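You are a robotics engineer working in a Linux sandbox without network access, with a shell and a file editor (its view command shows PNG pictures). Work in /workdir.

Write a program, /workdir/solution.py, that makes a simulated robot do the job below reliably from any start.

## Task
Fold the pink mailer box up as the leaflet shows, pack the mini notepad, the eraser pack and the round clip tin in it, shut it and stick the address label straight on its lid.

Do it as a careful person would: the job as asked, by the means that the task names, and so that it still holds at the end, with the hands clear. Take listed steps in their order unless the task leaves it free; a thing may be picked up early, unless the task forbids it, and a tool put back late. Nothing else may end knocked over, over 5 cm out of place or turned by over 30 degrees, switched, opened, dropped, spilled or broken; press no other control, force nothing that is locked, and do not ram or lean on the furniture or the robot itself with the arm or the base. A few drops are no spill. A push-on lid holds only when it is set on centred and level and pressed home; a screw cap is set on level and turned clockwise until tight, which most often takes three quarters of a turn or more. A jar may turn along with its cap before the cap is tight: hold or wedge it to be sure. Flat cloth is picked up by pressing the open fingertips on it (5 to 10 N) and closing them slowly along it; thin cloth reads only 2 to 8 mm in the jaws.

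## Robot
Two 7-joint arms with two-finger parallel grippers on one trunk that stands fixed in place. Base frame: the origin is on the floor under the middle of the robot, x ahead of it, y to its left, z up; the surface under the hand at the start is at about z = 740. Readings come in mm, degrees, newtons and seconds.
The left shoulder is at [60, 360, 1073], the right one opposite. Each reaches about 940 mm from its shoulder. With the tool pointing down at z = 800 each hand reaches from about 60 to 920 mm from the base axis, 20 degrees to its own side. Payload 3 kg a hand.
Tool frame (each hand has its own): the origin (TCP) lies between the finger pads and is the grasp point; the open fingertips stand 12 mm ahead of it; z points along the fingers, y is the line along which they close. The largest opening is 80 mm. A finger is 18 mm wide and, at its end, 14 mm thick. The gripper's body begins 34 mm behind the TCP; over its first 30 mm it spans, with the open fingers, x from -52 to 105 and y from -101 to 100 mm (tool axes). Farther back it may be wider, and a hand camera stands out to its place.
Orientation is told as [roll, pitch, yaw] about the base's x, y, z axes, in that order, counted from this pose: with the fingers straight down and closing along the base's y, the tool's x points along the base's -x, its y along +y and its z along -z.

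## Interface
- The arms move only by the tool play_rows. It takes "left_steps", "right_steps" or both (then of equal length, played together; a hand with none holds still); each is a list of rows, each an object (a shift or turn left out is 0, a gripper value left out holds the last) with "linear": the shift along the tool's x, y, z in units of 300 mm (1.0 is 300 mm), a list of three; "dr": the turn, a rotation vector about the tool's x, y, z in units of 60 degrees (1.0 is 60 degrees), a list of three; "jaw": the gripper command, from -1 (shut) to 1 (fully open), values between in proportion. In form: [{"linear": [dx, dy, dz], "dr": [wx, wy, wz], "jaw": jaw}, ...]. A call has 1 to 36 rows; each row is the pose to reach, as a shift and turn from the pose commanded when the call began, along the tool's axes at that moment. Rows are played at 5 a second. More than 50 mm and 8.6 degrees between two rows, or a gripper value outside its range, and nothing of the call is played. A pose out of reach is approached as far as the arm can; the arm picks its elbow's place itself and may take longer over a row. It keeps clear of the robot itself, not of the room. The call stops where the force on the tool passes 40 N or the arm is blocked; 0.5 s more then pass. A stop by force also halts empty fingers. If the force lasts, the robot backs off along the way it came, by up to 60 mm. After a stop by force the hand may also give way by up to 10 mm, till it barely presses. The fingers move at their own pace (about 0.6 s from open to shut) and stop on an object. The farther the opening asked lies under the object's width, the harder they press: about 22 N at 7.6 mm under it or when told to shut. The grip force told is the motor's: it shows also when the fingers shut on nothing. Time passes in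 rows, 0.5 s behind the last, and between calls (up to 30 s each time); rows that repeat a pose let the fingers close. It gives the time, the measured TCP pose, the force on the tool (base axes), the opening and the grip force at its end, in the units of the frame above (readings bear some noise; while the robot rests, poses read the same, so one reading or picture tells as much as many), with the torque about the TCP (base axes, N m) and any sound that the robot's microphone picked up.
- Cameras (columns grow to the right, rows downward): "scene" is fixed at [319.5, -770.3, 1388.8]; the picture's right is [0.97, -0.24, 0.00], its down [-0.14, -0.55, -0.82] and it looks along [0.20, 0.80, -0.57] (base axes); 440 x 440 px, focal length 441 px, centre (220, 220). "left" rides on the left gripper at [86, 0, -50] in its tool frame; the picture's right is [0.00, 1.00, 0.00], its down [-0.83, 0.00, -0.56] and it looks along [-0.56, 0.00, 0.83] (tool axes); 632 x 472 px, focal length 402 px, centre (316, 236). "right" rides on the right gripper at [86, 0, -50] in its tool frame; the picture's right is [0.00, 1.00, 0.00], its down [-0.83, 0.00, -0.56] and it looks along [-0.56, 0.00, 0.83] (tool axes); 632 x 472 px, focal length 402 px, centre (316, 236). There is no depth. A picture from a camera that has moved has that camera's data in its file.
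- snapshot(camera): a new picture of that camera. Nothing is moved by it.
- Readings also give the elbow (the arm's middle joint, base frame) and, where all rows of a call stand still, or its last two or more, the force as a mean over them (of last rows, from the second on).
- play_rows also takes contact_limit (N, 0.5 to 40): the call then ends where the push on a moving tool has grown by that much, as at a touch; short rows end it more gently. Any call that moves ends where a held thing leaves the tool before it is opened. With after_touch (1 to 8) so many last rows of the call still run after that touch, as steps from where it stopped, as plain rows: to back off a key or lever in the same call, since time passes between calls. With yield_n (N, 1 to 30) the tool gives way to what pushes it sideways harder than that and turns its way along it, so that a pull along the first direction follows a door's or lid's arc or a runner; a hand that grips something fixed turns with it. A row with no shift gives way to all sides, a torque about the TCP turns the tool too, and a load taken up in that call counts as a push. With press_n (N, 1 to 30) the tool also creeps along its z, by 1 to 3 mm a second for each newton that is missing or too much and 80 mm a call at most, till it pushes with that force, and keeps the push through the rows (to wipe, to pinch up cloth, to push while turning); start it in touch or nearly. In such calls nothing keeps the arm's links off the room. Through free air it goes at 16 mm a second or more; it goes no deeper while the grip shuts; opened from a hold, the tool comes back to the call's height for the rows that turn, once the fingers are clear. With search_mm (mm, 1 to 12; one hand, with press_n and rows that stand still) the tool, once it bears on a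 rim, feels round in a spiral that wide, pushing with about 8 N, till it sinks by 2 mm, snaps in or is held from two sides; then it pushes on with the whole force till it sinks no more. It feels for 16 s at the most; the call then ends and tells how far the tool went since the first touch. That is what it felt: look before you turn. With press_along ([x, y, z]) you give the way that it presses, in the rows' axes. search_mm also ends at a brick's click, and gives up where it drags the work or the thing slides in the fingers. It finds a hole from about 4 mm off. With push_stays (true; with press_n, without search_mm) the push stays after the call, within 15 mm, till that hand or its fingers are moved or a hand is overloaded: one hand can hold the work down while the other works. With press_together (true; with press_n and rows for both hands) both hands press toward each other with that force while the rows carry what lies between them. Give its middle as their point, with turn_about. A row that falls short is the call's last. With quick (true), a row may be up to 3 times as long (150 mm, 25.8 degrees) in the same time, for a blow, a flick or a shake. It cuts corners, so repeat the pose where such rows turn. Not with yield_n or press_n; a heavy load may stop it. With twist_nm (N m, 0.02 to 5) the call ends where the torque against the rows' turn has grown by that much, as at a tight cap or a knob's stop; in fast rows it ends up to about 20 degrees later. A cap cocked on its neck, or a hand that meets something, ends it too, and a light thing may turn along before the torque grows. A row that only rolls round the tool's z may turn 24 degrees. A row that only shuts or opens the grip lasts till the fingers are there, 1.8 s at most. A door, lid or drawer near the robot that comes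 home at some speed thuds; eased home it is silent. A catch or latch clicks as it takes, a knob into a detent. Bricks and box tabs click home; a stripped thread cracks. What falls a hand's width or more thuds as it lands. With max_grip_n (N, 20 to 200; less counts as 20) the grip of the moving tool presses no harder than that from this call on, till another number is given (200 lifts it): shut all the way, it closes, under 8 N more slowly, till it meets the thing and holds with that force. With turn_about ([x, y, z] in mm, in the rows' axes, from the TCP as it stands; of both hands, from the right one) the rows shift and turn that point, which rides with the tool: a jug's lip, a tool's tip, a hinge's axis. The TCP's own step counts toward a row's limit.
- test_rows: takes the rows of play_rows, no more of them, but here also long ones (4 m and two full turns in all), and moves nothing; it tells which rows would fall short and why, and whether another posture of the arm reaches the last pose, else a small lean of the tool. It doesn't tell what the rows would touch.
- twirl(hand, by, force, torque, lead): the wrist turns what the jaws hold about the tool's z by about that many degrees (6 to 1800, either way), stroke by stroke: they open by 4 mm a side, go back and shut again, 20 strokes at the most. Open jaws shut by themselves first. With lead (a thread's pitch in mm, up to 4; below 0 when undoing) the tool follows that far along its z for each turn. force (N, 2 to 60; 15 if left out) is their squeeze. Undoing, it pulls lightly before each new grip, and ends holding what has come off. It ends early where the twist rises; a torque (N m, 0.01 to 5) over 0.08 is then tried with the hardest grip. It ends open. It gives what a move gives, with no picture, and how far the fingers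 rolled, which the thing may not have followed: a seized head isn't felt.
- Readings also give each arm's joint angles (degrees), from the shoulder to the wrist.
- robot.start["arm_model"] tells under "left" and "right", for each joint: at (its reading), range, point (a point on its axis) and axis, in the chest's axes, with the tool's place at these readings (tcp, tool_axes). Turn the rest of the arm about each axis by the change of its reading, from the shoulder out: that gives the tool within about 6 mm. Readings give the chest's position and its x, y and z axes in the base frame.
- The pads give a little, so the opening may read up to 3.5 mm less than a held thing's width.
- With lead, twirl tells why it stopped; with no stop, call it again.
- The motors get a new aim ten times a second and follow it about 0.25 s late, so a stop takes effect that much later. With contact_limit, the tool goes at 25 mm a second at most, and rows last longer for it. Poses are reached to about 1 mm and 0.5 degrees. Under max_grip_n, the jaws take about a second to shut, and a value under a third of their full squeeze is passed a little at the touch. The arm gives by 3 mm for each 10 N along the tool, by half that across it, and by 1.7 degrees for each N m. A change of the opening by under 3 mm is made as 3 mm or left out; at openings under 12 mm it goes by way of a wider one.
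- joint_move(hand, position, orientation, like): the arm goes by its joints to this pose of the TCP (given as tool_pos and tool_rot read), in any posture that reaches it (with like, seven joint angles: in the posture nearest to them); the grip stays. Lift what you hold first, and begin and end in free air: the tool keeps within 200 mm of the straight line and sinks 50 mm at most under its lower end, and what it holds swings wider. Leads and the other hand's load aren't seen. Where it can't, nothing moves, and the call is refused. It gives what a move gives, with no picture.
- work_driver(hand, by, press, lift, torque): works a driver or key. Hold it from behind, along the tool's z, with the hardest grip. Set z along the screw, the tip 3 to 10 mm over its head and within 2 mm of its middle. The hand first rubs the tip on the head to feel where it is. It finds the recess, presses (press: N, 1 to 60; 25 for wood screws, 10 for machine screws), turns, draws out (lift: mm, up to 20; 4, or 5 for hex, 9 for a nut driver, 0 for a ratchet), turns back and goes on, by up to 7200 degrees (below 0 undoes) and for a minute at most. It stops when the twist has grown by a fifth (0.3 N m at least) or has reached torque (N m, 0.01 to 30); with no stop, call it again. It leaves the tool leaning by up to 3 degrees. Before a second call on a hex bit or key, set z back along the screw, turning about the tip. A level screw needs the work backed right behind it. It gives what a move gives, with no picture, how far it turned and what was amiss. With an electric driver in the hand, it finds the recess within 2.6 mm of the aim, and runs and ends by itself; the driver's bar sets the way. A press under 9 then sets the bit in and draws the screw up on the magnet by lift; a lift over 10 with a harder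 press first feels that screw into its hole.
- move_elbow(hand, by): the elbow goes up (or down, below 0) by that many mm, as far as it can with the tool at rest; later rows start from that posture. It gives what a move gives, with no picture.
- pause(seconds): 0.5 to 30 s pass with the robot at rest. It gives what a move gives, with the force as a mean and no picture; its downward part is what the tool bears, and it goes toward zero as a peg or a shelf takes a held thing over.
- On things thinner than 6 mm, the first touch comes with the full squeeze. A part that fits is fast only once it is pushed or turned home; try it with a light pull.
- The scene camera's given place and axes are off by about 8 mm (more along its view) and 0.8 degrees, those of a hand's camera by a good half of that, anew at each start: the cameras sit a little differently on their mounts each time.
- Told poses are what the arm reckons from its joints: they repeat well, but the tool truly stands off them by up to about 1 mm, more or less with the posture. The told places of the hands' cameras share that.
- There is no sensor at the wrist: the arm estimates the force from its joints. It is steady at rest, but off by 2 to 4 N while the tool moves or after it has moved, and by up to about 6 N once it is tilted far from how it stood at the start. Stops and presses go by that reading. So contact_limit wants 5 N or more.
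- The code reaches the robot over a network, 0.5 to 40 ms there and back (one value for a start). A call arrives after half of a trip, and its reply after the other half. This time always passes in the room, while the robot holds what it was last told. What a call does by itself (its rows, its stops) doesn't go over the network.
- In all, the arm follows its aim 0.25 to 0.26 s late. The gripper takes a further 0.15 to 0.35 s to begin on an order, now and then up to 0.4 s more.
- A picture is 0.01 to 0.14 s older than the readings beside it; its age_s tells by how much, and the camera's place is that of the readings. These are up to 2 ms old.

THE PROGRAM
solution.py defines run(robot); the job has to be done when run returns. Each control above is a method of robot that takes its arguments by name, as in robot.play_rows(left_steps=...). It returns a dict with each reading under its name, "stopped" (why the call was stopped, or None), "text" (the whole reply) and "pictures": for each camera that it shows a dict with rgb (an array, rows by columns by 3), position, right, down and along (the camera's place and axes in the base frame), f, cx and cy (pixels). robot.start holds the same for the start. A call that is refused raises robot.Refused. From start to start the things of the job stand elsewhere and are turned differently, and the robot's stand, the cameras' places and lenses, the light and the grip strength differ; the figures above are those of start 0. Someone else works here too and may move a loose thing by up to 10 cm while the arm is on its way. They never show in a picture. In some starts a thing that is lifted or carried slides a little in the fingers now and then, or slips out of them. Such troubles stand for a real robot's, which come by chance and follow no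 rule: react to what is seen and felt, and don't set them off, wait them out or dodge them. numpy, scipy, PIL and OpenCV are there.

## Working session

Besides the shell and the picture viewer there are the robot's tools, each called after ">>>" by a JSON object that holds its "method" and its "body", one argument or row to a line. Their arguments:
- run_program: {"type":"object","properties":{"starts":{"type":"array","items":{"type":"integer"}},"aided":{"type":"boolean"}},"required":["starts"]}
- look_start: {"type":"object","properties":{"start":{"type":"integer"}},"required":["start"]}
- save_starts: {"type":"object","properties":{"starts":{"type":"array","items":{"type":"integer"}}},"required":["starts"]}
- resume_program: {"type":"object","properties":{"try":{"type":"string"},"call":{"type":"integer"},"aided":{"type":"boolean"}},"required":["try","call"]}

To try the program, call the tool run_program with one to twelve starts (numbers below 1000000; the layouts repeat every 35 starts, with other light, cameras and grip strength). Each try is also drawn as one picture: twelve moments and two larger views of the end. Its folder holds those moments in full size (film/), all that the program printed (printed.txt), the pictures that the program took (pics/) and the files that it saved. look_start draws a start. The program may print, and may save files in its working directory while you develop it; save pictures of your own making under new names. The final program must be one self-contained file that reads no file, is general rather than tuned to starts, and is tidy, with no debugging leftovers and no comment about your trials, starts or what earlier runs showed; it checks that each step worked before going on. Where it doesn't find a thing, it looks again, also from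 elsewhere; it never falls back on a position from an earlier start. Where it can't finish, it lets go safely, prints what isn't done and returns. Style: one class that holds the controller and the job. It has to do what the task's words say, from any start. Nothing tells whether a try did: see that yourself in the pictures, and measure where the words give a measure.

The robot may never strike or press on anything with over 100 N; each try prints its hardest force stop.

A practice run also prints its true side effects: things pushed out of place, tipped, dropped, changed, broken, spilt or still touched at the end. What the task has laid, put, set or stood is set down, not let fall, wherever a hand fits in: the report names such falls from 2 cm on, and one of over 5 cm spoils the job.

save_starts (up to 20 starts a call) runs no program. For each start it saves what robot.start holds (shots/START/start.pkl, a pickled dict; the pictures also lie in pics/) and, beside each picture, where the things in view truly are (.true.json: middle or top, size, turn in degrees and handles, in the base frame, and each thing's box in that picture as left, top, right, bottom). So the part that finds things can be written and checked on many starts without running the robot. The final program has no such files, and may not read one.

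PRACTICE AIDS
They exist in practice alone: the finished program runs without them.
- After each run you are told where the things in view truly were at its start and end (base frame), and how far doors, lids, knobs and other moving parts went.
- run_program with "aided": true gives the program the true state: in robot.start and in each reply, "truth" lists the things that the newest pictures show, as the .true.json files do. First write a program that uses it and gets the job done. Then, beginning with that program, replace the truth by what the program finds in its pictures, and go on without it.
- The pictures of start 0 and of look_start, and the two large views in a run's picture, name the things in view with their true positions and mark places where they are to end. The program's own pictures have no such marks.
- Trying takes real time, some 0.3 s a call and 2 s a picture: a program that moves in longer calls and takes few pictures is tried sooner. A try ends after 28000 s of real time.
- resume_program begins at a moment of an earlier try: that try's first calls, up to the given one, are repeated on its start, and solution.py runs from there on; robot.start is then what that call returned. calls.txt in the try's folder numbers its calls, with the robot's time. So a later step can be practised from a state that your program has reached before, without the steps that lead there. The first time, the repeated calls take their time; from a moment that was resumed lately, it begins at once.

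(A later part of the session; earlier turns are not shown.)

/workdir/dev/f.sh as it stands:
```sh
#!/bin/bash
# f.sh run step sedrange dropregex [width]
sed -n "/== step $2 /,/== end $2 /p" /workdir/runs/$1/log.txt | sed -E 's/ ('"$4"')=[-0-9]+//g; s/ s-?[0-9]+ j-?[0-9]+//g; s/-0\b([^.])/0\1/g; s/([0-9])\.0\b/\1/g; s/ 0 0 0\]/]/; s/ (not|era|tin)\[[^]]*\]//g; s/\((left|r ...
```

>>> {"method": "run_program", "body": {
  "starts": [14,18,29,4,12,20,32,3],
  "aided": true
}}

```text
start 14: the program ran to its end; ended at 171 s after 66 calls; force stops 4, the hardest at 40 N; side effects: none; picture: runs/085_start14/film.png
truly, at the start (base frame, mm): pink mailer box middle [633.0, -19.0, 741.0], turned 40.0 degrees; mini notepad middle [596.0, 362.0, 748.0], turned 118.0 degrees; pink mailer box inside top [631.0, -16.0, 743.0], turned 40.0 degrees; eraser pack middle [772.0, 322.0, 748.0], turned 80.0 degrees; round clip tin middle [719.0, 391.0, 748.0], turned 179.0 degrees; address label middle [505.0, -291.0, 815.0], turned -93.0 degrees; pink mailer box tuck flap middle [462.0, 185.0, 741.0], turned to -0.0 degrees (shut 90.0, open 0.0); pink mailer box left front ear middle [602.0, -162.0, 741.0], turned to -0.0 degrees (shut 90.0, open 0.0); label feeder middle [548.0, -293.0, 777.0], turned -93.0 degrees; pink mailer box right lid wing middle [600.0, 188.0, 741.0], turned to 0.0 degrees (shut 90.0, open 0.0); pink mailer box front wall middle [691.0, -89.0, 741.0], turned to 0.0 degrees (shut 90.0, open 0.0); pink mailer box left outer wall middle [535.0, -102.0, 741.0], turned to -0.0 degrees (shut 90.0, open 0.0); pink mailer box lid middle [517.0, 119.0, 741.0], turned to -0.0 degrees (shut 90.0, open 0.0); pink mailer box left wall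 top middle [506.0, -126.0, 741.0], turned to 0.0 degrees (shut 90.0, open 0.0); pink mailer box left inner wall middle [477.0, -150.0, 741.0], turned to 0.0 degrees (shut 90.0, open 0.0); pink mailer box left back ear middle [487.0, -25.0, 741.0], turned to 0.0 degrees (shut 90.0, open 0.0)
truly, at the end (base frame, mm): pink mailer box middle [633.0, -19.0, 741.0], turned 40.0 degrees; mini notepad middle [596.0, 362.0, 748.0], turned 118.0 degrees; pink mailer box inside top [631.0, -16.0, 743.0], turned 40.0 degrees; eraser pack middle [772.0, 322.0, 748.0], turned 80.0 degrees; round clip tin middle [719.0, 391.0, 748.0], turned 179.0 degrees; address label middle [505.0, -291.0, 815.0], turned -93.0 degrees; label feeder middle [548.0, -293.0, 777.0], turned -93.0 degrees; pink mailer box left front ear middle [602.0, -162.0, 741.0], turned to -0.0 degrees (shut 90.0, open 0.0); pink mailer box right lid wing middle [600.0, 188.0, 741.0], turned to 0.0 degrees (shut 90.0, open 0.0); pink mailer box left outer wall middle [535.0, -102.0, 741.0], turned to -0.0 degrees (shut 90.0, open 0.0); pink mailer box left wall top middle [506.0, -126.0, 741.0], turned to 0.0 degrees (shut 90.0, open 0.0); pink mailer box left inner wall middle [477.0, -150.0, 741.0], turned to 0.0 degrees (shut 90.0, open 0.0); pink mailer box lid middle [517.0, 119.0, 741.0], turned to -0.0 degrees (shut 90.0, open 0.0); pink mailer box tuck flap middle [462.0, 185.0, 741.0], turned to -0.0 degrees (shut 90.0, open 0.0); pink mailer box right back ear middle [664.0, 123.0, 741.0], turned to 0.0 degrees (shut 90.0, open 0.0); pink mailer box front wall middle [691.0, -89.0, 741.0], turned to 0.0 degrees (shut 90.0, open 0.0)
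truly, parts that move: pink mailer box tuck flap turns from 90 (shut) to 0 (open) degrees: -0 at the start, -0 to -0 on the way, -0 at the end; pink mailer box left front ear turns from 90 (shut) to 0 (open) degrees: -0 at the start, -0 to -0 on the way, -0 at the end; pink mailer box right lid wing turns from 90 (shut) to 0 (open) degrees: 0 at the start, 0 to 0 on the way, 0 at the end; pink mailer box front wall turns from 90 (shut) to 0 (open) degrees: 0 at the start, 0 to 0 on the way, 0 at the end; pink mailer box left outer wall turns from 90 (shut) to 0 (open) degrees: -0 at the start, -0 to -0 on the way, -0 at the end; pink mailer box lid turns from 90 (shut) to 0 (open) degrees: -0 at the start, -0 to -0 on the way, -0 at the end; pink mailer box left wall top turns from 90 (shut) to 0 (open) degrees: 0 at the start, 0 to 0 on the way, 0 at the end; pink mailer box left inner wall turns from 90 (shut) to 0 (open) degrees: 0 at the start, 0 to 0 on the way, 0 at the end
20 survey [633 -18.8 130] [0 392 -90 -448] [505 -290 -2.8]
  ! slide_blank 870 row 5 (right hand): the force on the tool passed its limit at 40 N (the readings are from after the stop)
raise the front wall: stopped in row 5 (right hand): the force on the tool passed its limit at 40 N (the readings are from after the stop); the commanded pose is now the measured one
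  ! slide_blank 870 row 5 (right hand): the force on the tool passed its limit at 40 N (the readings are from after the stop)
raise the front wall: stopped in row 5 (right hand): the force on the tool passed its limit at 40 N (the readings are from after the stop); the commanded pose is now the measured one
  ! slide_blank 870 row 5 (right hand): the force on the tool passed its limit at 40 N (the readings are from after the stop)
raise the front wall: stopped in row 5 (right hand): the force on the tool passed its limit at 40 N (the readings are from after the stop); the commanded pose is now the measured one
  ! slide_blank 870 row 5 (right hand): the force on the tool passed its limit at 40 N (the readings are from after the stop)
raise the front wall: stopped in row 5 (right hand): the force on the tool passed its limit at 40 N (the readings are from after the stop); the commanded pose is now the measured one
  step 1 raise the front wall tries 0
Not done: raise the front wall
end t=171 step 1

start 18: the program ran to its end; ended at 1244 s after 589 calls; force stops 0; side effects: none; picture: runs/085_start18/film.png
truly, at the start (base frame, mm): pink mailer box middle [592.0, 18.0, 741.0], turned 0.0 degrees; mini notepad middle [450.0, 308.0, 748.0], turned -63.0 degrees; pink mailer box inside top [592.0, 22.0, 743.0], turned 0.0 degrees; eraser pack middle [682.0, 326.0, 748.0], turned -141.0 degrees; round clip tin middle [384.0, 214.0, 748.0], turned 74.0 degrees; address label middle [567.0, -299.0, 815.0], turned -128.0 degrees; pink mailer box tuck flap middle [594.0, 284.0, 741.0], turned to -0.0 degrees (shut 90.0, open 0.0); pink mailer box left lid wing middle [486.0, 199.0, 741.0], turned to 0.0 degrees (shut 90.0, open 0.0); pink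 mailer box front wall middle [591.0, -73.0, 741.0], turned to 0.0 degrees (shut 90.0, open 0.0); pink mailer box lid middle [593.0, 198.0, 741.0], turned to -0.0 degrees (shut 90.0, open 0.0); label feeder middle [600.0, -326.0, 777.0], turned -128.0 degrees; pink mailer box left front ear middle [476.0, -71.0, 741.0], turned to -0.0 degrees (shut 90.0, open 0.0); pink mailer box right front ear middle [706.0, -73.0, 741.0], turned to -0.0 degrees (shut 90.0, open 0.0); pink mailer box left back ear middle [478.0, 108.0, 741.0], turned to 0.0 degrees (shut 90.0, open 0.0); pink mailer box back wall middle [593.0, 109.0, 741.0], turned to -0.0 degrees (shut 90.0, open 0.0); pink mailer box right lid wing middle [701.0, 197.0, 741.0], turned to 0.0 degrees (shut 90.0, open 0.0)
truly, at the end (base frame, mm): address label middle [588.0, 35.0, 810.0], turned -90.0 degrees; pink mailer box right wall top middle [588.0, -38.0, 811.0], turned to 88.3 degrees (shut 90.0, open 0.0); pink mailer box left wall top middle [588.0, 143.0, 811.0], turned to 86.9 degrees (shut 90.0, open 0.0); pink mailer box right outer wall middle [588.0, -41.0, 776.0], turned to 89.6 degrees (shut 90.0, open 0.0); pink mailer box right lid wing middle [589.0, -24.0, 783.0], turned to 103.0 degrees (shut 90.0, open 0.0); pink mailer box left lid wing middle [590.0, 131.0, 783.0], turned to 97.5 degrees (shut 90.0, open 0.0); pink mailer box left outer wall middle [588.0, 146.0, 776.0], turned to 89.6 degrees (shut 90.0, open 0.0); pink mailer box right inner wall middle [588.0, -34.0, 777.0], turned to 91.1 degrees (shut 90.0, open 0.0); pink mailer box left inner wall middle [588.0, 139.0, 777.0], turned to 92.5 degrees (shut 90.0, open 0.0); pink mailer box lid middle [588.0, 52.0, 808.0], turned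 to 91.5 degrees (shut 90.0, open 0.0); pink mailer box front wall middle [531.0, 53.0, 776.0], turned to 89.4 degrees (shut 90.0, open 0.0); pink mailer box tuck flap middle [534.0, 53.0, 775.0], turned to 88.1 degrees (shut 90.0, open 0.0); label feeder middle [600.0, -326.0, 777.0], turned -128.0 degrees; pink mailer box back wall middle [644.0, 52.0, 776.0], turned to 90.9 degrees (shut 90.0, open 0.0); leaflet middle [921.0, 97.0, 873.0], turned -83.0 degrees
truly, parts that move: pink mailer box tuck flap turns from 90 (shut) to 0 (open) degrees: -0 at the start, -0 to 114.8 on the way, 88.1 at the end; pink mailer box left lid wing turns from 90 (shut) to 0 (open) degrees: 0 at the start, -0.6 to 172 on the way, 97.5 at the end; pink mailer box front wall turns from 90 (shut) to 0 (open) degrees: 0 at the start, 0 to 152.9 on the way, 89.4 at the end; pink mailer box lid turns from 90 (shut) to 0 (open) degrees: -0 at the start, -2.6 to 91.5 on the way, 91.5 at the end; pink mailer box left front ear turns from 90 (shut) to 0 (open) degrees: -0 at the start, -45 to 149.1 on the way, 89.5 at the end; pink mailer box right front ear turns from 90 (shut) to 0 (open) degrees: -0 at the start, -42 to 162.3 on the way, 89.5 at the end; pink mailer box left back ear turns from 90 (shut) to 0 (open) degrees: 0 at the start, -47.9 to 152.2 on the way, 89.5 at the end; pink mailer box back wall turns from 90 (shut) to 0 (open) degrees: -0 at the start, -0 to 153.5 on the way, 90.9 at the end
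18 survey [593 18.6 89] [-0.5 347 -90 -406] [566 -299 -39]
  ! slide 829 right hand out of reach, approached as far as the arm can: row 26 (row 26: the arm would meet the other arm; short by 7.0 mm and 0.0 degrees)
  ! slide_box 895 right hand out of reach, approached as far as the arm can: row 1 (row 1: the arm would meet the other arm; short by 35.0 mm and 5.0 degrees)
crease the front wall: a pose is out of reach
  ! fold_side_wall 1244 row 5 (right hand): the held thing left the tool
  ! press_ridge_home 1265 row 7 (right hand): the held thing left the tool
  ! fold_side_wall 1244 row 5 (left hand): the held thing left the tool
  ! fold_lid_flaps 1317 row 3 (right hand): the held thing left the tool
end t=1244 step 18

start 29: the program ran to its end; ended at 1101 s after 509 calls; force stops 0; side effects: order tin on the floor; picture: runs/085_start29/film.png
truly, at the start (base frame, mm): pink mailer box middle [553.0, -179.0, 741.0], turned -35.0 degrees; mini notepad middle [498.0, 231.0, 748.0], turned -156.0 degrees; pink mailer box inside top [556.0, -175.0, 743.0], turned -35.0 degrees; eraser pack middle [556.0, 132.0, 748.0], turned 164.0 degrees; round clip tin middle [425.0, 36.0, 748.0], turned 16.0 degrees; address label middle [486.0, -442.0, 815.0], turned -87.0 degrees; pink mailer box left lid wing middle [567.0, 31.0, 741.0], turned to 0.0 degrees (shut 90.0, open 0.0); label feeder middle [529.0, -440.0, 777.0], turned -87.0 degrees; pink mailer box tuck flap middle [704.0, 41.0, 741.0], turned to -0.0 degrees (shut 90.0, open 0.0); pink mailer box front wall middle [502.0, -253.0, 741.0], turned to 0.0 degrees (shut 90.0, open 0.0); pink mailer box left front ear middle [408.0, -187.0, 741.0], turned to -0.0 degrees (shut 90.0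, open 0.0); pink mailer box lid middle [656.0, -30.0, 741.0], turned to -0.0 degrees (shut 90.0, open 0.0); pink mailer box right front ear middle [597.0, -318.0, 741.0], turned to -0.0 degrees (shut 90.0, open 0.0); pink mailer box left back ear middle [509.0, -39.0, 741.0], turned to 0.0 degrees (shut 90.0, open 0.0); pink mailer box left outer wall middle [448.0, -106.0, 741.0], turned to -0.0 degrees (shut 90.0, open 0.0); pink mailer box left wall top middle [417.0, -85.0, 741.0], turned to 0.0 degrees (shut 90.0, open 0.0)
truly, at the end (base frame, mm): pink mailer box middle [573.0, -58.0, 741.0], turned -91.0 degrees; mini notepad middle [578.0, -28.0, 751.0], turned -91.0 degrees; pink mailer box inside top [577.0, -59.0, 743.0], turned -91.0 degrees; eraser pack middle [601.0, -83.0, 759.0], turned 177.0 degrees; address label middle [486.0, -442.0, 815.0], turned -87.0 degrees; pink mailer box right lid wing middle [625.0, -167.0, 865.0], turned to 0.1 degrees (shut 90.0, open 0.0); pink mailer box tuck flap middle [624.0, -60.0, 951.0], turned to 0.7 degrees (shut 90.0, open 0.0); pink mailer box right wall top middle [571.0, -149.0, 811.0], turned to 88.5 degrees (shut 90.0, open 0.0); pink mailer box lid middle [628.0, -60.0, 865.0], turned to 1.6 degrees (shut 90.0, open 0.0); pink mailer box left lid wing middle [630.0, 48.0, 865.0], turned to -0.8 degrees (shut 90.0, open 0.0); pink mailer box right outer wall middle [571.0, -152.0, 776.0], turned to 89.6 degrees (shut 90.0, open 0.0); pink mailer box left wall top middle [576.0, 32.0, 811.0], turned to 88.3 degrees (shut 90.0, open 0.0); pink mailer box front wall middle [517.0, -57.0, 776.0], turned to 90.6 degrees (shut 90.0, open 0.0); label feeder middle [529.0, -440.0, 777.0], turned -87.0 degrees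; pink mailer box back wall middle [630.0, -60.0, 776.0], turned to 90.4 degrees (shut 90.0, open 0.0); pink mailer box left outer wall middle [576.0, 35.0, 776.0], turned to 89.6 degrees (shut 90.0, open 0.0)
truly, parts that move: pink mailer box left lid wing turns from 90 (shut) to 0 (open) degrees: 0 at the start, -0.9 to 0 on the way, -0.8 at the end; pink mailer box tuck flap turns from 90 (shut) to 0 (open) degrees: -0 at the start, -0 to 5.5 on the way, 0.7 at the end; pink mailer box front wall turns from 90 (shut) to 0 (open) degrees: 0 at the start, 0 to 152.9 on the way, 90.6 at the end; pink mailer box left front ear turns from 90 (shut) to 0 (open) degrees: -0 at the start, -44.8 to 146.8 on the way, 89.5 at the end; pink mailer box lid turns from 90 (shut) to 0 (open) degrees: -0 at the start, -0 to 12.9 on the way, 1.6 at the end; pink mailer box right front ear turns from 90 (shut) to 0 (open) degrees: -0 at the start, -42.9 to 171.4 on the way, 89.9 at the end; pink mailer box left back ear turns from 90 (shut) to 0 (open) degrees: 0 at the start, -46.7 to 152.8 on the way, 89.5 at the end; pink mailer box left outer wall turns from 90 (shut) to 0 (open) degrees: -0 at the start, -0.1 to 90.5 on the way, 89.6 at the end
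19 survey [553 -176 56] [0 344 -90 -301] [487 -440 3.0]
  ! set_aside 982 heard: thud
  step 6 fold the right front ear tries 2
  ! straighten_walls 1184 right hand out of reach, approached as far as the arm can: row 14 (row 14: the arm is stretched; short by 7.0 mm and 0.0 degrees)
  ! press_ridge_home 1265 row 5 (right hand): the held thing left the tool
  ! press_ridge_home 1269 row 3 (right hand): the held thing left the tool
  ! press_ridge_home 1269 row 6 (right hand): the held thing left the tool
  step 8 fold the right wall tries 2
Not done: the tin is not to be seen
end t=1101 step 15

start 4: the program ran to its end; ended at 131 s after 82 calls; force stops 0; side effects: none; picture: runs/085_start4/film.png
truly, at the start (base frame, mm): pink mailer box middle [485.0, -124.0, 741.0], turned -83.0 degrees; mini notepad middle [496.0, 203.0, 748.0], turned -99.0 degrees; pink mailer box inside top [489.0, -123.0, 743.0], turned -83.0 degrees; eraser pack middle [607.0, 85.0, 748.0], turned 178.0 degrees; round clip tin middle [615.0, 170.0, 748.0], turned 17.0 degrees; address label middle [404.0, -464.0, 815.0], turned -64.0 degrees; pink mailer box right back ear middle [587.0, -228.0, 741.0], turned to 0.0 degrees (shut 90.0, open 0.0); pink mailer box right wall top middle [504.0, -289.0, 741.0], turned to 0.0 degrees (shut 90.0, open 0.0); pink mailer box right lid wing middle [677.0, -210.0, 741.0], turned to 0.0 degrees (shut 90.0, open 0.0); pink mailer box right inner wall middle [509.0, -326.0, 741.0], turned to 0.0 degrees (shut 90.0, open 0.0); pink mailer box right outer wall middle [500.0, -251.0, 741.0], turned to -0.0 degrees (shut 90.0, open 0.0); label feeder middle [443.0, -445.0, 777.0], turned -64.0 degrees; pink mailer box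 left inner wall middle [462.0, 78.0, 741.0], turned to 0.0 degrees (shut 90.0, open 0.0); pink mailer box back wall middle [576.0, -113.0, 741.0], turned to -0.0 degrees (shut 90.0, open 0.0); pink mailer box lid middle [664.0, -103.0, 741.0], turned to -0.0 degrees (shut 90.0, open 0.0); pink mailer box left lid wing middle [652.0, 4.0, 741.0], turned to 0.0 degrees (shut 90.0, open 0.0)
truly, at the end (base frame, mm): pink mailer box middle [391.0, -111.0, 741.0], turned -88.0 degrees; mini notepad middle [496.0, 203.0, 748.0], turned -99.0 degrees; eraser pack middle [690.0, 248.0, 748.0], turned 178.0 degrees; round clip tin middle [615.0, 170.0, 748.0], turned 17.0 degrees; address label middle [404.0, -464.0, 815.0], turned -64.0 degrees; pink mailer box right front ear middle [304.0, -229.0, 742.0], turned to 0.5 degrees (shut 90.0, open 0.0); pink mailer box right wall top middle [396.0, -277.0, 742.0], turned to 0.0 degrees (shut 90.0, open 0.0); pink mailer box right outer wall middle [394.0, -239.0, 742.0], turned to 0.0 degrees (shut 90.0, open 0.0); pink mailer box right inner wall middle [397.0, -314.0, 742.0], turned to -0.0 degrees (shut 90.0, open 0.0); pink mailer box front wall middle [300.0, -114.0, 742.0], turned to 0.0 degrees (shut 90.0, open 0.0); pink mailer box right back ear middle [484.0, -223.0, 742.0], turned to 0.5 degrees (shut 90.0, open 0.0); label feeder middle [443.0, -445.0, 777.0], turned -64.0 degrees; pink mailer box back wall middle [482.0, -108.0, 741.0], turned to -0.0 degrees (shut 90.0, open 0.0); pink mailer box right lid wing middle [574.0, -213.0, 742.0], turned to 0.1 degrees (shut 90.0, open 0.0); pink mailer box left back ear middle [477.0, 7.0, 742.0], turned to 0.0 degrees (shut 90.0, open 0.0); pink mailer box left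 wall top middle [386.0, 55.0, 742.0], turned to 0.0 degrees (shut 90.0, open 0.0)
truly, parts that move: pink mailer box right back ear turns from 90 (shut) to 0 (open) degrees: 0 at the start, 0 to 0.5 on the way, 0.5 at the end; pink mailer box right wall top turns from 90 (shut) to 0 (open) degrees: 0 at the start, 0 to 0 on the way, 0 at the end; pink mailer box right lid wing turns from 90 (shut) to 0 (open) degrees: 0 at the start, 0 to 0.1 on the way, 0.1 at the end; pink mailer box right inner wall turns from 90 (shut) to 0 (open) degrees: 0 at the start, 0 to 0 on the way, -0 at the end; pink mailer box right outer wall turns from 90 (shut) to 0 (open) degrees: -0 at the start, -0 to -0 on the way, 0 at the end; pink mailer box left inner wall turns from 90 (shut) to 0 (open) degrees: 0 at the start, 0 to 0 on the way, -0 at the end; pink mailer box back wall turns from 90 (shut) to 0 (open) degrees: -0 at the start, -0 to -0 on the way, -0 at the end; pink mailer box lid turns from 90 (shut) to 0 (open) degrees: -0 at the start, -0 to -0 on the way, 0 at the end
19 survey [485 -123 6.5] [0 293 -90 -301] [403 -464 26]
  ! slide_blank 878 right hand out of reach, approached as far as the arm can: row 1 (row 1: joint 4 at its end (1 is at the shoulder); short by 5.0 mm and 0.0 degrees)
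  ! measure 1444 right hand out of reach, approached as far as the arm can: row 1 (row 1: joint 4 at its end (1 is at the shoulder); short by 21.0 mm and 5.0 degrees)
raise the front wall: a pose is out of reach
  ! back_off 1476 right hand out of reach, approached as far as the arm can: row 1 (row 1: joint 4 at its end (1 is at the shoulder); short by 38.0 mm and 0.0 degrees)
  ! measure 1444 right hand out of reach, approached as far as the arm can: row 1 (row 1: joint 4 at its end (1 is at the shoulder); short by 26.0 mm and 6.0 degrees)
  step 1 raise the front wall tries 0
  ! back_off 1476 right hand out of reach, approached as far as the arm can: row 1 (row 1: joint 4 at its end (1 is at the shoulder); short by 39.0 mm and 0.0 degrees)
Not done: a pose is out of reach
end t=131 step 1

start 12: the program ran to its end; ended at 1094 s after 505 calls; force stops 0; side effects: none; picture: runs/085_start12/film.png
truly, at the start (base frame, mm): pink mailer box middle [517.0, -5.0, 741.0], turned -96.0 degrees; mini notepad middle [710.0, 215.0, 748.0], turned 125.0 degrees; pink mailer box inside top [521.0, -5.0, 743.0], turned -96.0 degrees; eraser pack middle [719.0, 319.0, 748.0], turned 36.0 degrees; round clip tin middle [494.0, 319.0, 748.0], turned 13.0 degrees; address label middle [450.0, -398.0, 815.0], turned -74.0 degrees; pink mailer box left inner wall middle [539.0, 197.0, 741.0], turned to 0.0 degrees (shut 90.0, open 0.0); pink mailer box left wall top middle [535.0, 160.0, 741.0], turned to 0.0 degrees (shut 90.0, open 0.0); pink mailer box left outer wall middle [531.0, 122.0, 741.0], turned to -0.0 degrees (shut 90.0, open 0.0); pink mailer box left front ear middle [441.0, 119.0, 741.0], turned to -0.0 degrees (shut 90.0, open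 0.0); pink mailer box left back ear middle [619.0, 100.0, 741.0], turned to 0.0 degrees (shut 90.0, open 0.0); pink mailer box right lid wing middle [685.0, -131.0, 741.0], turned to 0.0 degrees (shut 90.0, open 0.0); pink mailer box left lid wing middle [708.0, 83.0, 741.0], turned to 0.0 degrees (shut 90.0, open 0.0); pink mailer box right back ear middle [594.0, -129.0, 741.0], turned to 0.0 degrees (shut 90.0, open 0.0); pink mailer box front wall middle [427.0, 5.0, 741.0], turned to 0.0 degrees (shut 90.0, open 0.0); label feeder middle [491.0, -386.0, 777.0], turned -74.0 degrees
truly, at the end (base frame, mm): address label middle [515.0, -7.0, 810.0], turned -91.0 degrees; pink mailer box left wall top middle [514.0, 104.0, 811.0], turned to 87.1 degrees (shut 90.0, open 0.0); pink mailer box right wall top middle [512.0, -77.0, 811.0], turned to 88.0 degrees (shut 90.0, open 0.0); pink mailer box left lid wing middle [515.0, 92.0, 783.0], turned to 97.9 degrees (shut 90.0, open 0.0); pink mailer box left outer wall middle [514.0, 107.0, 776.0], turned to 89.6 degrees (shut 90.0, open 0.0); pink mailer box right outer wall middle [512.0, -80.0, 776.0], turned to 89.6 degrees (shut 90.0, open 0.0); pink mailer box right lid wing middle [514.0, -63.0, 783.0], turned to 103.0 degrees (shut 90.0, open 0.0); pink mailer box left inner wall middle [514.0, 100.0, 777.0], turned to 92.3 degrees (shut 90.0, open 0.0); pink mailer box right inner wall middle [512.0, -73.0, 777.0], turned to 91.4 degrees (shut 90.0, open 0.0); pink mailer box lid middle [513.0, 14.0, 808.0], turned to 91.5 degrees (shut 90.0, open 0.0); pink mailer box front wall middle [456.0, 14.0, 776.0], turned to 89.4 degrees (shut 90.0, open 0.0); pink mailer box tuck flap middle [459.0, 14.0, 775.0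], turned to 88.1 degrees (shut 90.0, open 0.0); pink mailer box back wall middle [569.0, 13.0, 776.0], turned to 90.9 degrees (shut 90.0, open 0.0); label feeder middle [491.0, -386.0, 777.0], turned -74.0 degrees
truly, parts that move: pink mailer box left inner wall turns from 90 (shut) to 0 (open) degrees: 0 at the start, 0 to 140.5 on the way, 92.3 at the end; pink mailer box left wall top turns from 90 (shut) to 0 (open) degrees: 0 at the start, -0.5 to 90 on the way, 87.1 at the end; pink mailer box left outer wall turns from 90 (shut) to 0 (open) degrees: -0 at the start, -0 to 90.4 on the way, 89.6 at the end; pink mailer box left front ear turns from 90 (shut) to 0 (open) degrees: -0 at the start, -44.8 to 148.4 on the way, 89.5 at the end; pink mailer box left back ear turns from 90 (shut) to 0 (open) degrees: 0 at the start, -47.7 to 151.2 on the way, 89.5 at the end; pink mailer box right lid wing turns from 90 (shut) to 0 (open) degrees: 0 at the start, 0 to 172 on the way, 103 at the end; pink mailer box left lid wing turns from 90 (shut) to 0 (open) degrees: 0 at the start, -1.5 to 171.4 on the way, 97.9 at the end; pink mailer box right back ear turns from 90 (shut) to 0 (open) degrees: 0 at the start, -43.3 to 152.2 on the way, 89.5 at the end
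19 survey [517 -4.8 -6.4] [0 344 -90 -397] [448 -398 16.1]
end t=1094 step 18

start 20: the program ran to its end; ended at 1169 s after 542 calls; force stops 0; side effects: none; picture: runs/085_start20/film.png
truly, at the start (base frame, mm): pink mailer box middle [506.0, -133.0, 741.0], turned -66.0 degrees; mini notepad middle [390.0, 201.0, 748.0], turned 73.0 degrees; pink mailer box inside top [509.0, -132.0, 743.0], turned -66.0 degrees; eraser pack middle [645.0, 253.0, 748.0], turned 128.0 degrees; round clip tin middle [572.0, 141.0, 748.0], turned -8.0 degrees; address label middle [424.0, -368.0, 815.0], turned -117.0 degrees; pink mailer box right wall top middle [574.0, -284.0, 741.0], turned to 0.0 degrees (shut 90.0, open 0.0); pink mailer box right outer wall middle [558.0, -250.0, 741.0], turned to -0.0 degrees (shut 90.0, open 0.0); pink mailer box right inner wall middle [589.0, -318.0, 741.0], turned to 0.0 degrees (shut 90.0, open 0.0); label feeder middle [463.0, -388.0, 777.0], turned -117.0 degrees; pink mailer box right back ear middle [634.0, -201.0, 741.0], turned to 0.0 degrees (shut 90.0, open 0.0); pink mailer box right front ear middle [471.0, -275.0, 741.0], turned to -0.0 degrees (shut 90.0, open 0.0); pink mailer box back wall middle [589.0, -96.0, 741.0], turned to -0.0 degrees (shut 90.0, open 0.0); pink mailer box front wall middle [423.0, -170.0, 741.0], turned to 0.0 degrees (shut 90.0, open 0.0); pink mailer box right lid wing middle [714.0, -157.0, 741.0], turned to 0.0 degrees (shut 90.0, open 0.0); pink mailer box lid middle [670.0, -59.0, 741.0], turned to -0.0 degrees (shut 90.0, open 0.0)
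truly, at the end (base frame, mm): address label middle [544.0, -25.0, 810.0], turned -87.0 degrees; pink mailer box left wall top middle [535.0, 84.0, 810.0], turned to 91.7 degrees (shut 90.0, open 0.0); pink mailer box right wall top middle [542.0, -96.0, 811.0], turned to 87.2 degrees (shut 90.0, open 0.0); pink mailer box left lid wing middle [537.0, 73.0, 783.0], turned to 97.8 degrees (shut 90.0, open 0.0); pink mailer box left outer wall middle [535.0, 87.0, 776.0], turned to 89.6 degrees (shut 90.0, open 0.0); pink mailer box right outer wall middle [542.0, -99.0, 776.0], turned to 89.6 degrees (shut 90.0, open 0.0); pink mailer box right lid wing middle [543.0, -82.0, 783.0], turned to 102.8 degrees (shut 90.0, open 0.0); pink mailer box left inner wall middle [535.0, 80.0, 776.0], turned to 87.7 degrees (shut 90.0, open 0.0); pink mailer box right inner wall middle [542.0, -92.0, 777.0], turned to 92.2 degrees (shut 90.0, open 0.0); pink mailer box lid middle [539.0, -6.0, 808.0], turned to 91.5 degrees (shut 90.0, open 0.0); pink mailer box front wall middle [482.0, -8.0, 776.0], turned to 89.4 degrees (shut 90.0, open 0.0); pink mailer box tuck flap middle [485.0, -8.0, 775.0], turned to 88.1 degrees (shut 90.0, open 0.0); pink mailer box back wall middle [595.0, -4.0, 776.0], turned to 90.9 degrees (shut 90.0, open 0.0); label feeder middle [463.0, -388.0, 777.0], turned -117.0 degrees
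truly, parts that move: pink mailer box right wall top turns from 90 (shut) to 0 (open) degrees: 0 at the start, 0 to 89.4 on the way, 87.2 at the end; pink mailer box right outer wall turns from 90 (shut) to 0 (open) degrees: -0 at the start, -0 to 90.5 on the way, 89.6 at the end; pink mailer box right inner wall turns from 90 (shut) to 0 (open) degrees: 0 at the start, 0 to 140.7 on the way, 92.2 at the end; pink mailer box right back ear turns from 90 (shut) to 0 (open) degrees: 0 at the start, -43.4 to 154.5 on the way, 89.5 at the end; pink mailer box right front ear turns from 90 (shut) to 0 (open) degrees: -0 at the start, -41.6 to 154.1 on the way, 89.5 at the end; pink mailer box back wall turns from 90 (shut) to 0 (open) degrees: -0 at the start, -0 to 153.2 on the way, 90.9 at the end; pink mailer box front wall turns from 90 (shut) to 0 (open) degrees: 0 at the start, 0 to 152.7 on the way, 89.4 at the end; pink mailer box right lid wing turns from 90 (shut) to 0 (open) degrees: 0 at the start, 0 to 172 on the way, 102.8 at the end
20 survey [507 -133 24] [0.5 344 -90 -346] [425 -369 -27]
end t=1168 step 18

start 32: the program ran to its end; ended at 332 s after 162 calls; force stops 1, the hardest at 40 N; side effects: none; picture: runs/085_start32/film.png
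truly, at the start (base frame, mm): pink mailer box middle [571.0, -13.0, 741.0], turned -105.0 degrees; mini notepad middle [865.0, 240.0, 748.0], turned 6.0 degrees; pink mailer box inside top [574.0, -14.0, 743.0], turned -105.0 degrees; eraser pack middle [724.0, 326.0, 748.0], turned 47.0 degrees; round clip tin middle [551.0, 314.0, 748.0], turned -68.0 degrees; address label middle [534.0, -371.0, 815.0], turned -57.0 degrees; pink mailer box right back ear middle [626.0, -148.0, 741.0], turned to 0.0 degrees (shut 90.0, open 0.0); pink mailer box left front ear middle [515.0, 122.0, 741.0], turned to -0.0 degrees (shut 90.0, open 0.0); pink mailer box right lid wing middle [716.0, -165.0, 741.0], turned to 0.0 degrees (shut 90.0, open 0.0); pink mailer box left inner wall middle [625.0, 183.0, 741.0], turned to 0.0 degrees (shut 90.0, open 0.0); pink mailer box right outer wall middle [537.0, -136.0, 741.0], turned to -0.0 degrees (shut 90.0, open 0.0); pink mailer box left wall top middle [615.0, 147.0, 741.0], turned to 0.0 degrees (shut 90.0, open 0.0); pink mailer box back wall middle [658.0, -37.0, 741.0], turned to -0.0 degrees (shut 90.0, open 0.0); pink mailer box right wall top middle [526.0, -173.0, 741.0], turned to 0.0 degrees (shut 90.0, open 0.0); pink mailer box lid middle [745.0, -61.0, 741.0], turned to -0.0 degrees (shut 90.0, open 0.0); pink mailer box left outer wall middle [605.0, 111.0, 741.0], turned to -0.0 degrees (shut 90.0, open 0.0)
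truly, at the end (base frame, mm): pink mailer box middle [554.0, 141.0, 741.0], turned -90.0 degrees; mini notepad middle [865.0, 240.0, 748.0], turned 6.0 degrees; pink mailer box inside top [558.0, 141.0, 743.0], turned -90.0 degrees; round clip tin middle [733.0, 214.0, 748.0], turned -65.0 degrees; address label middle [534.0, -371.0, 815.0], turned -57.0 degrees; pink mailer box tuck flap middle [647.0, 141.0, 948.0], turned to 1.2 degrees (shut 90.0, open 0.0); pink mailer box left lid wing middle [633.0, 248.0, 863.0], turned to 0.1 degrees (shut 90.0, open 0.0); pink mailer box lid middle [633.0, 141.0, 863.0], turned to 0.8 degrees (shut 90.0, open 0.0); pink mailer box right lid wing middle [632.0, 33.0, 863.0], turned to 0.2 degrees (shut 90.0, open 0.0); pink mailer box front wall middle [496.0, 141.0, 776.0], turned to 87.8 degrees (shut 90.0, open 0.0); pink mailer box right front ear middle [489.0, 27.0, 774.0], turned to -17.3 degrees (shut 90.0, open 0.0); pink mailer box left front ear middle [489.0, 255.0, 774.0], turned to -17.9 degrees (shut 90.0, open 0.0); pink mailer box back wall middle [617.0, 141.0, 776.0], turned to 79.3 degrees (shut 90.0, open 0.0); pink mailer box left back ear middle [625.0, 255.0, 773.0], turned to -19.2 degrees (shut 90.0, open 0.0); pink mailer box right back ear middle [624.0, 27.0, 773.0], turned to -18.1 degrees (shut 90.0, open 0.0); pink mailer box left outer wall middle [554.0, 269.0, 742.0], turned to 0.1 degrees (shut 90.0, open 0.0)
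truly, parts that move: pink mailer box right back ear turns from 90 (shut) to 0 (open) degrees: 0 at the start, -42.8 to 0.2 on the way, -18.1 at the end; pink mailer box left front ear turns from 90 (shut) to 0 (open) degrees: -0 at the start, -43 to -0 on the way, -17.9 at the end; pink mailer box right lid wing turns from 90 (shut) to 0 (open) degrees: 0 at the start, 0 to 0.2 on the way, 0.2 at the end; pink mailer box left inner wall turns from 90 (shut) to 0 (open) degrees: 0 at the start, -0.2 to 0.6 on the way, 0.5 at the end; pink mailer box right outer wall turns from 90 (shut) to 0 (open) degrees: -0 at the start, -0 to 0.3 on the way, 0.1 at the end; pink mailer box left wall top turns from 90 (shut) to 0 (open) degrees: 0 at the start, -0.6 to 0 on the way, -0.5 at the end; pink mailer box back wall turns from 90 (shut) to 0 (open) degrees: -0 at the start, -0 to 153.1 on the way, 79.3 at the end; pink mailer box right wall top turns from 90 (shut) to 0 (open) degrees: 0 at the start, 0 to 0 on the way, 0 at the end
18 survey [571 -12.6 -15.3] [0 443 -90 -403] [535 -371 33]
  ! raise_lid 1069 row 3 (left hand): the force on the tool passed its limit at 40 N (the readings are from after the stop)
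raise the lid: stopped in row 3 (left hand): the force on the tool passed its limit at 40 N (the readings are from after the stop); the commanded pose is now the measured one
  step 3 raise the lid tries 2
  ! set_aside 980 row 8 (left hand): the held thing left the tool
fold the right front ear: stopped in row 8 (left hand): the held thing left the tool; the commanded pose is now the measured one
  ! slide_box 896 right hand out of reach, approached as far as the arm can: row 1 (row 1: the arm would meet the other arm; short by 31.0 mm and 0.0 degrees)
fold the right front ear: a pose is out of reach
  ! back_off 1476 right hand out of reach, approached as far as the arm can: row 1 (row 1: the arm would meet the other arm; short by 38.0 mm and 0.0 degrees)
  ! measure 1444 right hand out of reach, approached as far as the arm can: row 1 (row 1: the arm would meet the other arm; short by 20.0 mm and 2.0 degrees)
  step 6 fold the right front ear tries 0
Not done: a pose is out of reach
end t=332 step 6

start 3: the program ran to its end; ended at 1210 s after 572 calls; force stops 0; side effects: none; picture: runs/085_start3/film.png
truly, at the start (base frame, mm): pink mailer box middle [527.0, -134.0, 741.0], turned -106.0 degrees; mini notepad middle [455.0, 222.0, 748.0], turned -132.0 degrees; pink mailer box inside top [530.0, -135.0, 743.0], turned -106.0 degrees; eraser pack middle [646.0, 189.0, 748.0], turned -21.0 degrees; round clip tin middle [415.0, 117.0, 748.0], turned 98.0 degrees; address label middle [465.0, -511.0, 815.0], turned -55.0 degrees; pink mailer box right back ear middle [581.0, -269.0, 741.0], turned to 0.0 degrees (shut 90.0, open 0.0); pink mailer box right outer wall middle [491.0, -257.0, 741.0], turned to -0.0 degrees (shut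 90.0, open 0.0); pink mailer box right wall top middle [481.0, -293.0, 741.0], turned to 0.0 degrees (shut 90.0, open 0.0); pink mailer box right inner wall middle [470.0, -329.0, 741.0], turned to 0.0 degrees (shut 90.0, open 0.0); pink mailer box back wall middle [614.0, -159.0, 741.0], turned to -0.0 degrees (shut 90.0, open 0.0); pink mailer box right front ear middle [409.0, -219.0, 741.0], turned to -0.0 degrees (shut 90.0, open 0.0); pink mailer box right lid wing middle [670.0, -287.0, 741.0], turned to 0.0 degrees (shut 90.0, open 0.0); pink mailer box front wall middle [439.0, -108.0, 741.0], turned to 0.0 degrees (shut 90.0, open 0.0); pink mailer box lid middle [700.0, -184.0, 741.0], turned to -0.0 degrees (shut 90.0, open 0.0); pink mailer box left inner wall middle [583.0, 62.0, 741.0], turned to 0.0 degrees (shut 90.0, open 0.0)
truly, at the end (base frame, mm): address label middle [549.0, -64.0, 810.0], turned -86.0 degrees; pink mailer box left wall top middle [543.0, 44.0, 811.0], turned to 86.3 degrees (shut 90.0, open 0.0); pink mailer box right wall top middle [550.0, -136.0, 811.0], turned to 88.3 degrees (shut 90.0, open 0.0); pink mailer box left lid wing middle [545.0, 32.0, 783.0], turned to 97.7 degrees (shut 90.0, open 0.0); pink mailer box left outer wall middle [543.0, 47.0, 776.0], turned to 89.6 degrees (shut 90.0, open 0.0); pink mailer box right outer wall middle [550.0, -140.0, 776.0], turned to 89.6 degrees (shut 90.0, open 0.0); pink mailer box right lid wing middle [551.0, -122.0, 783.0], turned to 103.0 degrees (shut 90.0, open 0.0); pink mailer box left inner wall middle [543.0, 40.0, 777.0], turned to 93.1 degrees (shut 90.0, open 0.0); pink mailer box right inner wall middle [550.0, -133.0, 777.0], turned to 91.2 degrees (shut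 90.0, open 0.0); pink mailer box lid middle [547.0, -46.0, 808.0], turned to 91.5 degrees (shut 90.0, open 0.0); pink mailer box front wall middle [490.0, -49.0, 776.0], turned to 89.4 degrees (shut 90.0, open 0.0); pink mailer box tuck flap middle [493.0, -48.0, 775.0], turned to 88.1 degrees (shut 90.0, open 0.0); pink mailer box back wall middle [603.0, -44.0, 776.0], turned to 90.9 degrees (shut 90.0, open 0.0); label feeder middle [500.0, -486.0, 777.0], turned -55.0 degrees
truly, parts that move: pink mailer box right back ear turns from 90 (shut) to 0 (open) degrees: 0 at the start, -43 to 154.9 on the way, 89.5 at the end; pink mailer box right outer wall turns from 90 (shut) to 0 (open) degrees: -0 at the start, -0 to 90.4 on the way, 89.6 at the end; pink mailer box right wall top turns from 90 (shut) to 0 (open) degrees: 0 at the start, 0 to 89.9 on the way, 88.3 at the end; pink mailer box right inner wall turns from 90 (shut) to 0 (open) degrees: 0 at the start, 0 to 140.9 on the way, 91.2 at the end; pink mailer box back wall turns from 90 (shut) to 0 (open) degrees: -0 at the start, -0 to 153.1 on the way, 90.9 at the end; pink mailer box right front ear turns from 90 (shut) to 0 (open) degrees: -0 at the start, -41.4 to 153.5 on the way, 89.5 at the end; pink mailer box right lid wing turns from 90 (shut) to 0 (open) degrees: 0 at the start, 0 to 172 on the way, 103 at the end; pink mailer box front wall turns from 90 (shut) to 0 (open) degrees: 0 at the start, 0 to 152.7 on the way, 89.4 at the end
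46 survey [527 -133 -15.9] [0 347 -90 -301] [467 -511 36]
  ! fold_side_wall 1244 row 4 (right hand): the held thing left the tool
  ! fold_side_wall 1244 row 4 (left hand): the held thing left the tool
  ! press_ridge_home 1265 row 7 (left hand): the held thing left the tool
  ! press_ridge_home 1265 row 4 (left hand): the held thing left the tool
  ! press_ridge_home 1268 row 2 (left hand): the held thing left the tool
  ! press_ridge_home 1268 row 4 (left hand): the held thing left the tool
  ! fold_lid_flaps 1316 row 6 (right hand): the held thing left the tool
end t=1210 step 18
```

```bash
cd /workdir; dev/f.sh 085_start14 1 '2,7p' xx 200; echo; dev/f.sh 085_start4 1 '1,200p' xx 200 | grep -B5 -m1 "joint 4"; dev/f.sh 085_start4 1 '1,200p' xx 200 | grep -A5 -m1 "joint 4" | tail -5; grep -h "slide_blank:878\|measure:1444" runs/085_start4/log.txt | tail -3 | grep -o "s-\?[0-9]* j-\?[0-9]*"; echo; grep -B12 -m1 thud runs/085_start29/log.txt | cut -d' ' -f3- | cut -c1-110
```

```text
f[473 17.2 -15.1]30 b[473 17.2 -15.1]1 f[593 17.2 0]13 r[593 17.2 0]1 l[593 17.2 0]1 c[593 17.2 0]1
slide_blank:867 l[79 -156 140 -90 0 0] F[0 0 -1] w4.2 g0 r[-73 -164 140 180 0 0] F[-1 1 1] w4 g0 box[633 -19 130]
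0.99 [634 -19 130] | true box[633 -19 130] | err [0.7 0 0]
slide_blank:870 l[79 -156 28 -90 0 0] F[0 2 -3] w4.2 g0 r[-72 -164 29 180 0 0.3] F[-1 -1 0] w4 g0 box[633 -19 130] row 5  force on the tool passed its limit at 40 N (the readings are from after the st
back_off:1475 l[80 -157 28 -90 0 0] F[1 2 -2] w24.4 g0 box[633 -19 130]
back_off:1476 l[80 -157 276 -90 0 0] F[0 0 -1] w24.4 g0 box[633 -19 130]

slide_blank:873 l[71 163 1.4] F[-2 -3 1] w3.9 g0 r[-71 163 1.2 0 0 0] F[0 -1 -1] w4.5 g0 box[420 -99 -4]
slide_blank:874 l[68 160 1.4] F[-2 -2 0] w3.9 g0 r[-68 160 0.8 0 0 0] F[0 -1 -1] w4.5 g0 box[420 -99 -4]
slide:829 l[24 151 1.6 5.1 0 0] F[0 1 0] w3.6 g0 r[-83 179 1.1 -5 0 0] F[-1 0 -1] w4.2 g0 box[390 -111 2]
slide_blank:876 l[71 163 1.6] F[-1 -2 0] w3.9 g0 r[-71 163 1.5 0 0 0] F[0 1 0] w4.5 g0 box[391 -111 2]
slide_blank:877 l[71 163 11.9] F[-2 0 0] w3.9 g0 r[-71 164 11.9 0 0 0] F[0 0 -1] w4.5 g0 box[391 -111 2]
slide_blank:878 l[71 163 44] F[-1 -1 -1] w3.9 g0 r[-71 163 39 0 0 0] F[0 1 0] w4.5 g0 box[391 -111 2] right hand out of reach, approached as far as the arm can: row 1 (row 1: joint 4 at its end (1 is 
measure:1444 l[69 169 65 -5.5 -0.5 0.8] F[0 -2 2] w79.5 g0 r[-70 163 41 -0.6 0 0] F[0 2 0] w80.1 g0 box[391 -111 2] right hand out of reach, approached as far as the arm can: row 1 (row 1: joint 4 at 
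back_off:1475 l[69 169 65 -5.5 -0.5 0.8] F[0 -2 1] w79.5 g0 box[391 -111 2]
back_off:1476 l[68 170 275 -5.5 -0.5 0.8] F[-1 -1 0] w79.5 g0 box[391 -111 2]
back_off:1475 r[-70 163 41 -0.6 0 0] F[0 2 0] w80.1 g0 box[391 -111 2]
back_off:1476 r[-70 163 42 -0.6 0 0] F[0 1 0] w80.1 g0 box[391 -111 2] right hand out of reach, approached as far as the arm can: row 1 (row 1: joint 4 at its end (1 is at the shoulder); short by 38 m
s-0 j0
s-1 j8
s-1 j1
s-1 j16
s0 j2
s-1 j18

measure:1444 l[253 163 274 -116 4.6 9.1] F[0 0 -2.0] w80.0 g0 s-0 j42 r[-52 46 274 -4.4 -10.4 0.9] F[-0 -2.0 -
0.96 [554 -176 56] | true box[553 -179 55] | err [0.7 2.9 0.6]
set_swivel:362 l[253 162 275 -115 4.5 9.1] F[1.0 0 -2.0] w80.0 g0 s-0 j42 box[553 -179 55]
set_swivel:388 l[253 162 275 -115 4.5 9.1] F[1.0 0 -2.0] w80.0 g0 s-0 j42 box[553 -179 55]
set_aside:977 l[103 229 140 -56 -0 0.3] F[0 0 -0] w80.0 g0 s-7 j43 box[553 -179 55]
locate:910 l[103 227 140 -56 -0 0.3] F[-0 -0 0] w80.0 g0 s-7 j43 box[553 -179 55]
pick_up:940 l[102 230 50 -55 -0 -0.3] F[-2.0 1.0 -1.0] w80.0 g0 s-12 j30 box[553 -179 55]
pick_up:945 l[101 232 8.6 -55 -0 -0] F[-0 0 -0] w80.0 g0 s-13 j24 box[553 -179 55]
pick_up:946 l[100 232 8.9 -56 0 -0] F[-1.0 -0 -1.0] w47.2 g23 s-13 j24 box[553 -179 55]
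pick_up:947 l[101 233 45 -55 0 -0] F[0 -1.0 -2.0] w47.2 g23 s-13 j30 box[553 -179 55] tin[104 230 44 50 0]
set_aside:980 l[537 59 44 -56 0 -0] F[-2.0 2.0 1.0] w47.2 g23 s-20 j22 box[553 -179 55] tin[543 60 43 50 0]
set_aside:981 l[538 59 8.9 -56 -0 -0] F[-1.0 1.0 3.0] w47.2 g23 s-21 j23 box[553 -179 55]
set_aside:982 l[538 59 7.8 -56 -0 -0] F[-0 1.0 1.0] w63.2 g0 s-21 j23 box[553 -179 55] heard: thud
```

```bash
cd /workdir; python - <<'EOF'
import cv2,glob
ims=[]
for r in ('085_start14','085_start4','085_start32'):
    f=sorted(glob.glob(f'/workdir/runs/{r}/pics/*scene.png'))
    ims.append(cv2.resize(cv2.imread(f[1]),(520,520)))
cv2.imwrite('/workdir/view/a.png',cv2.hconcat(ims))
EOF
```

```text
(no output)
```

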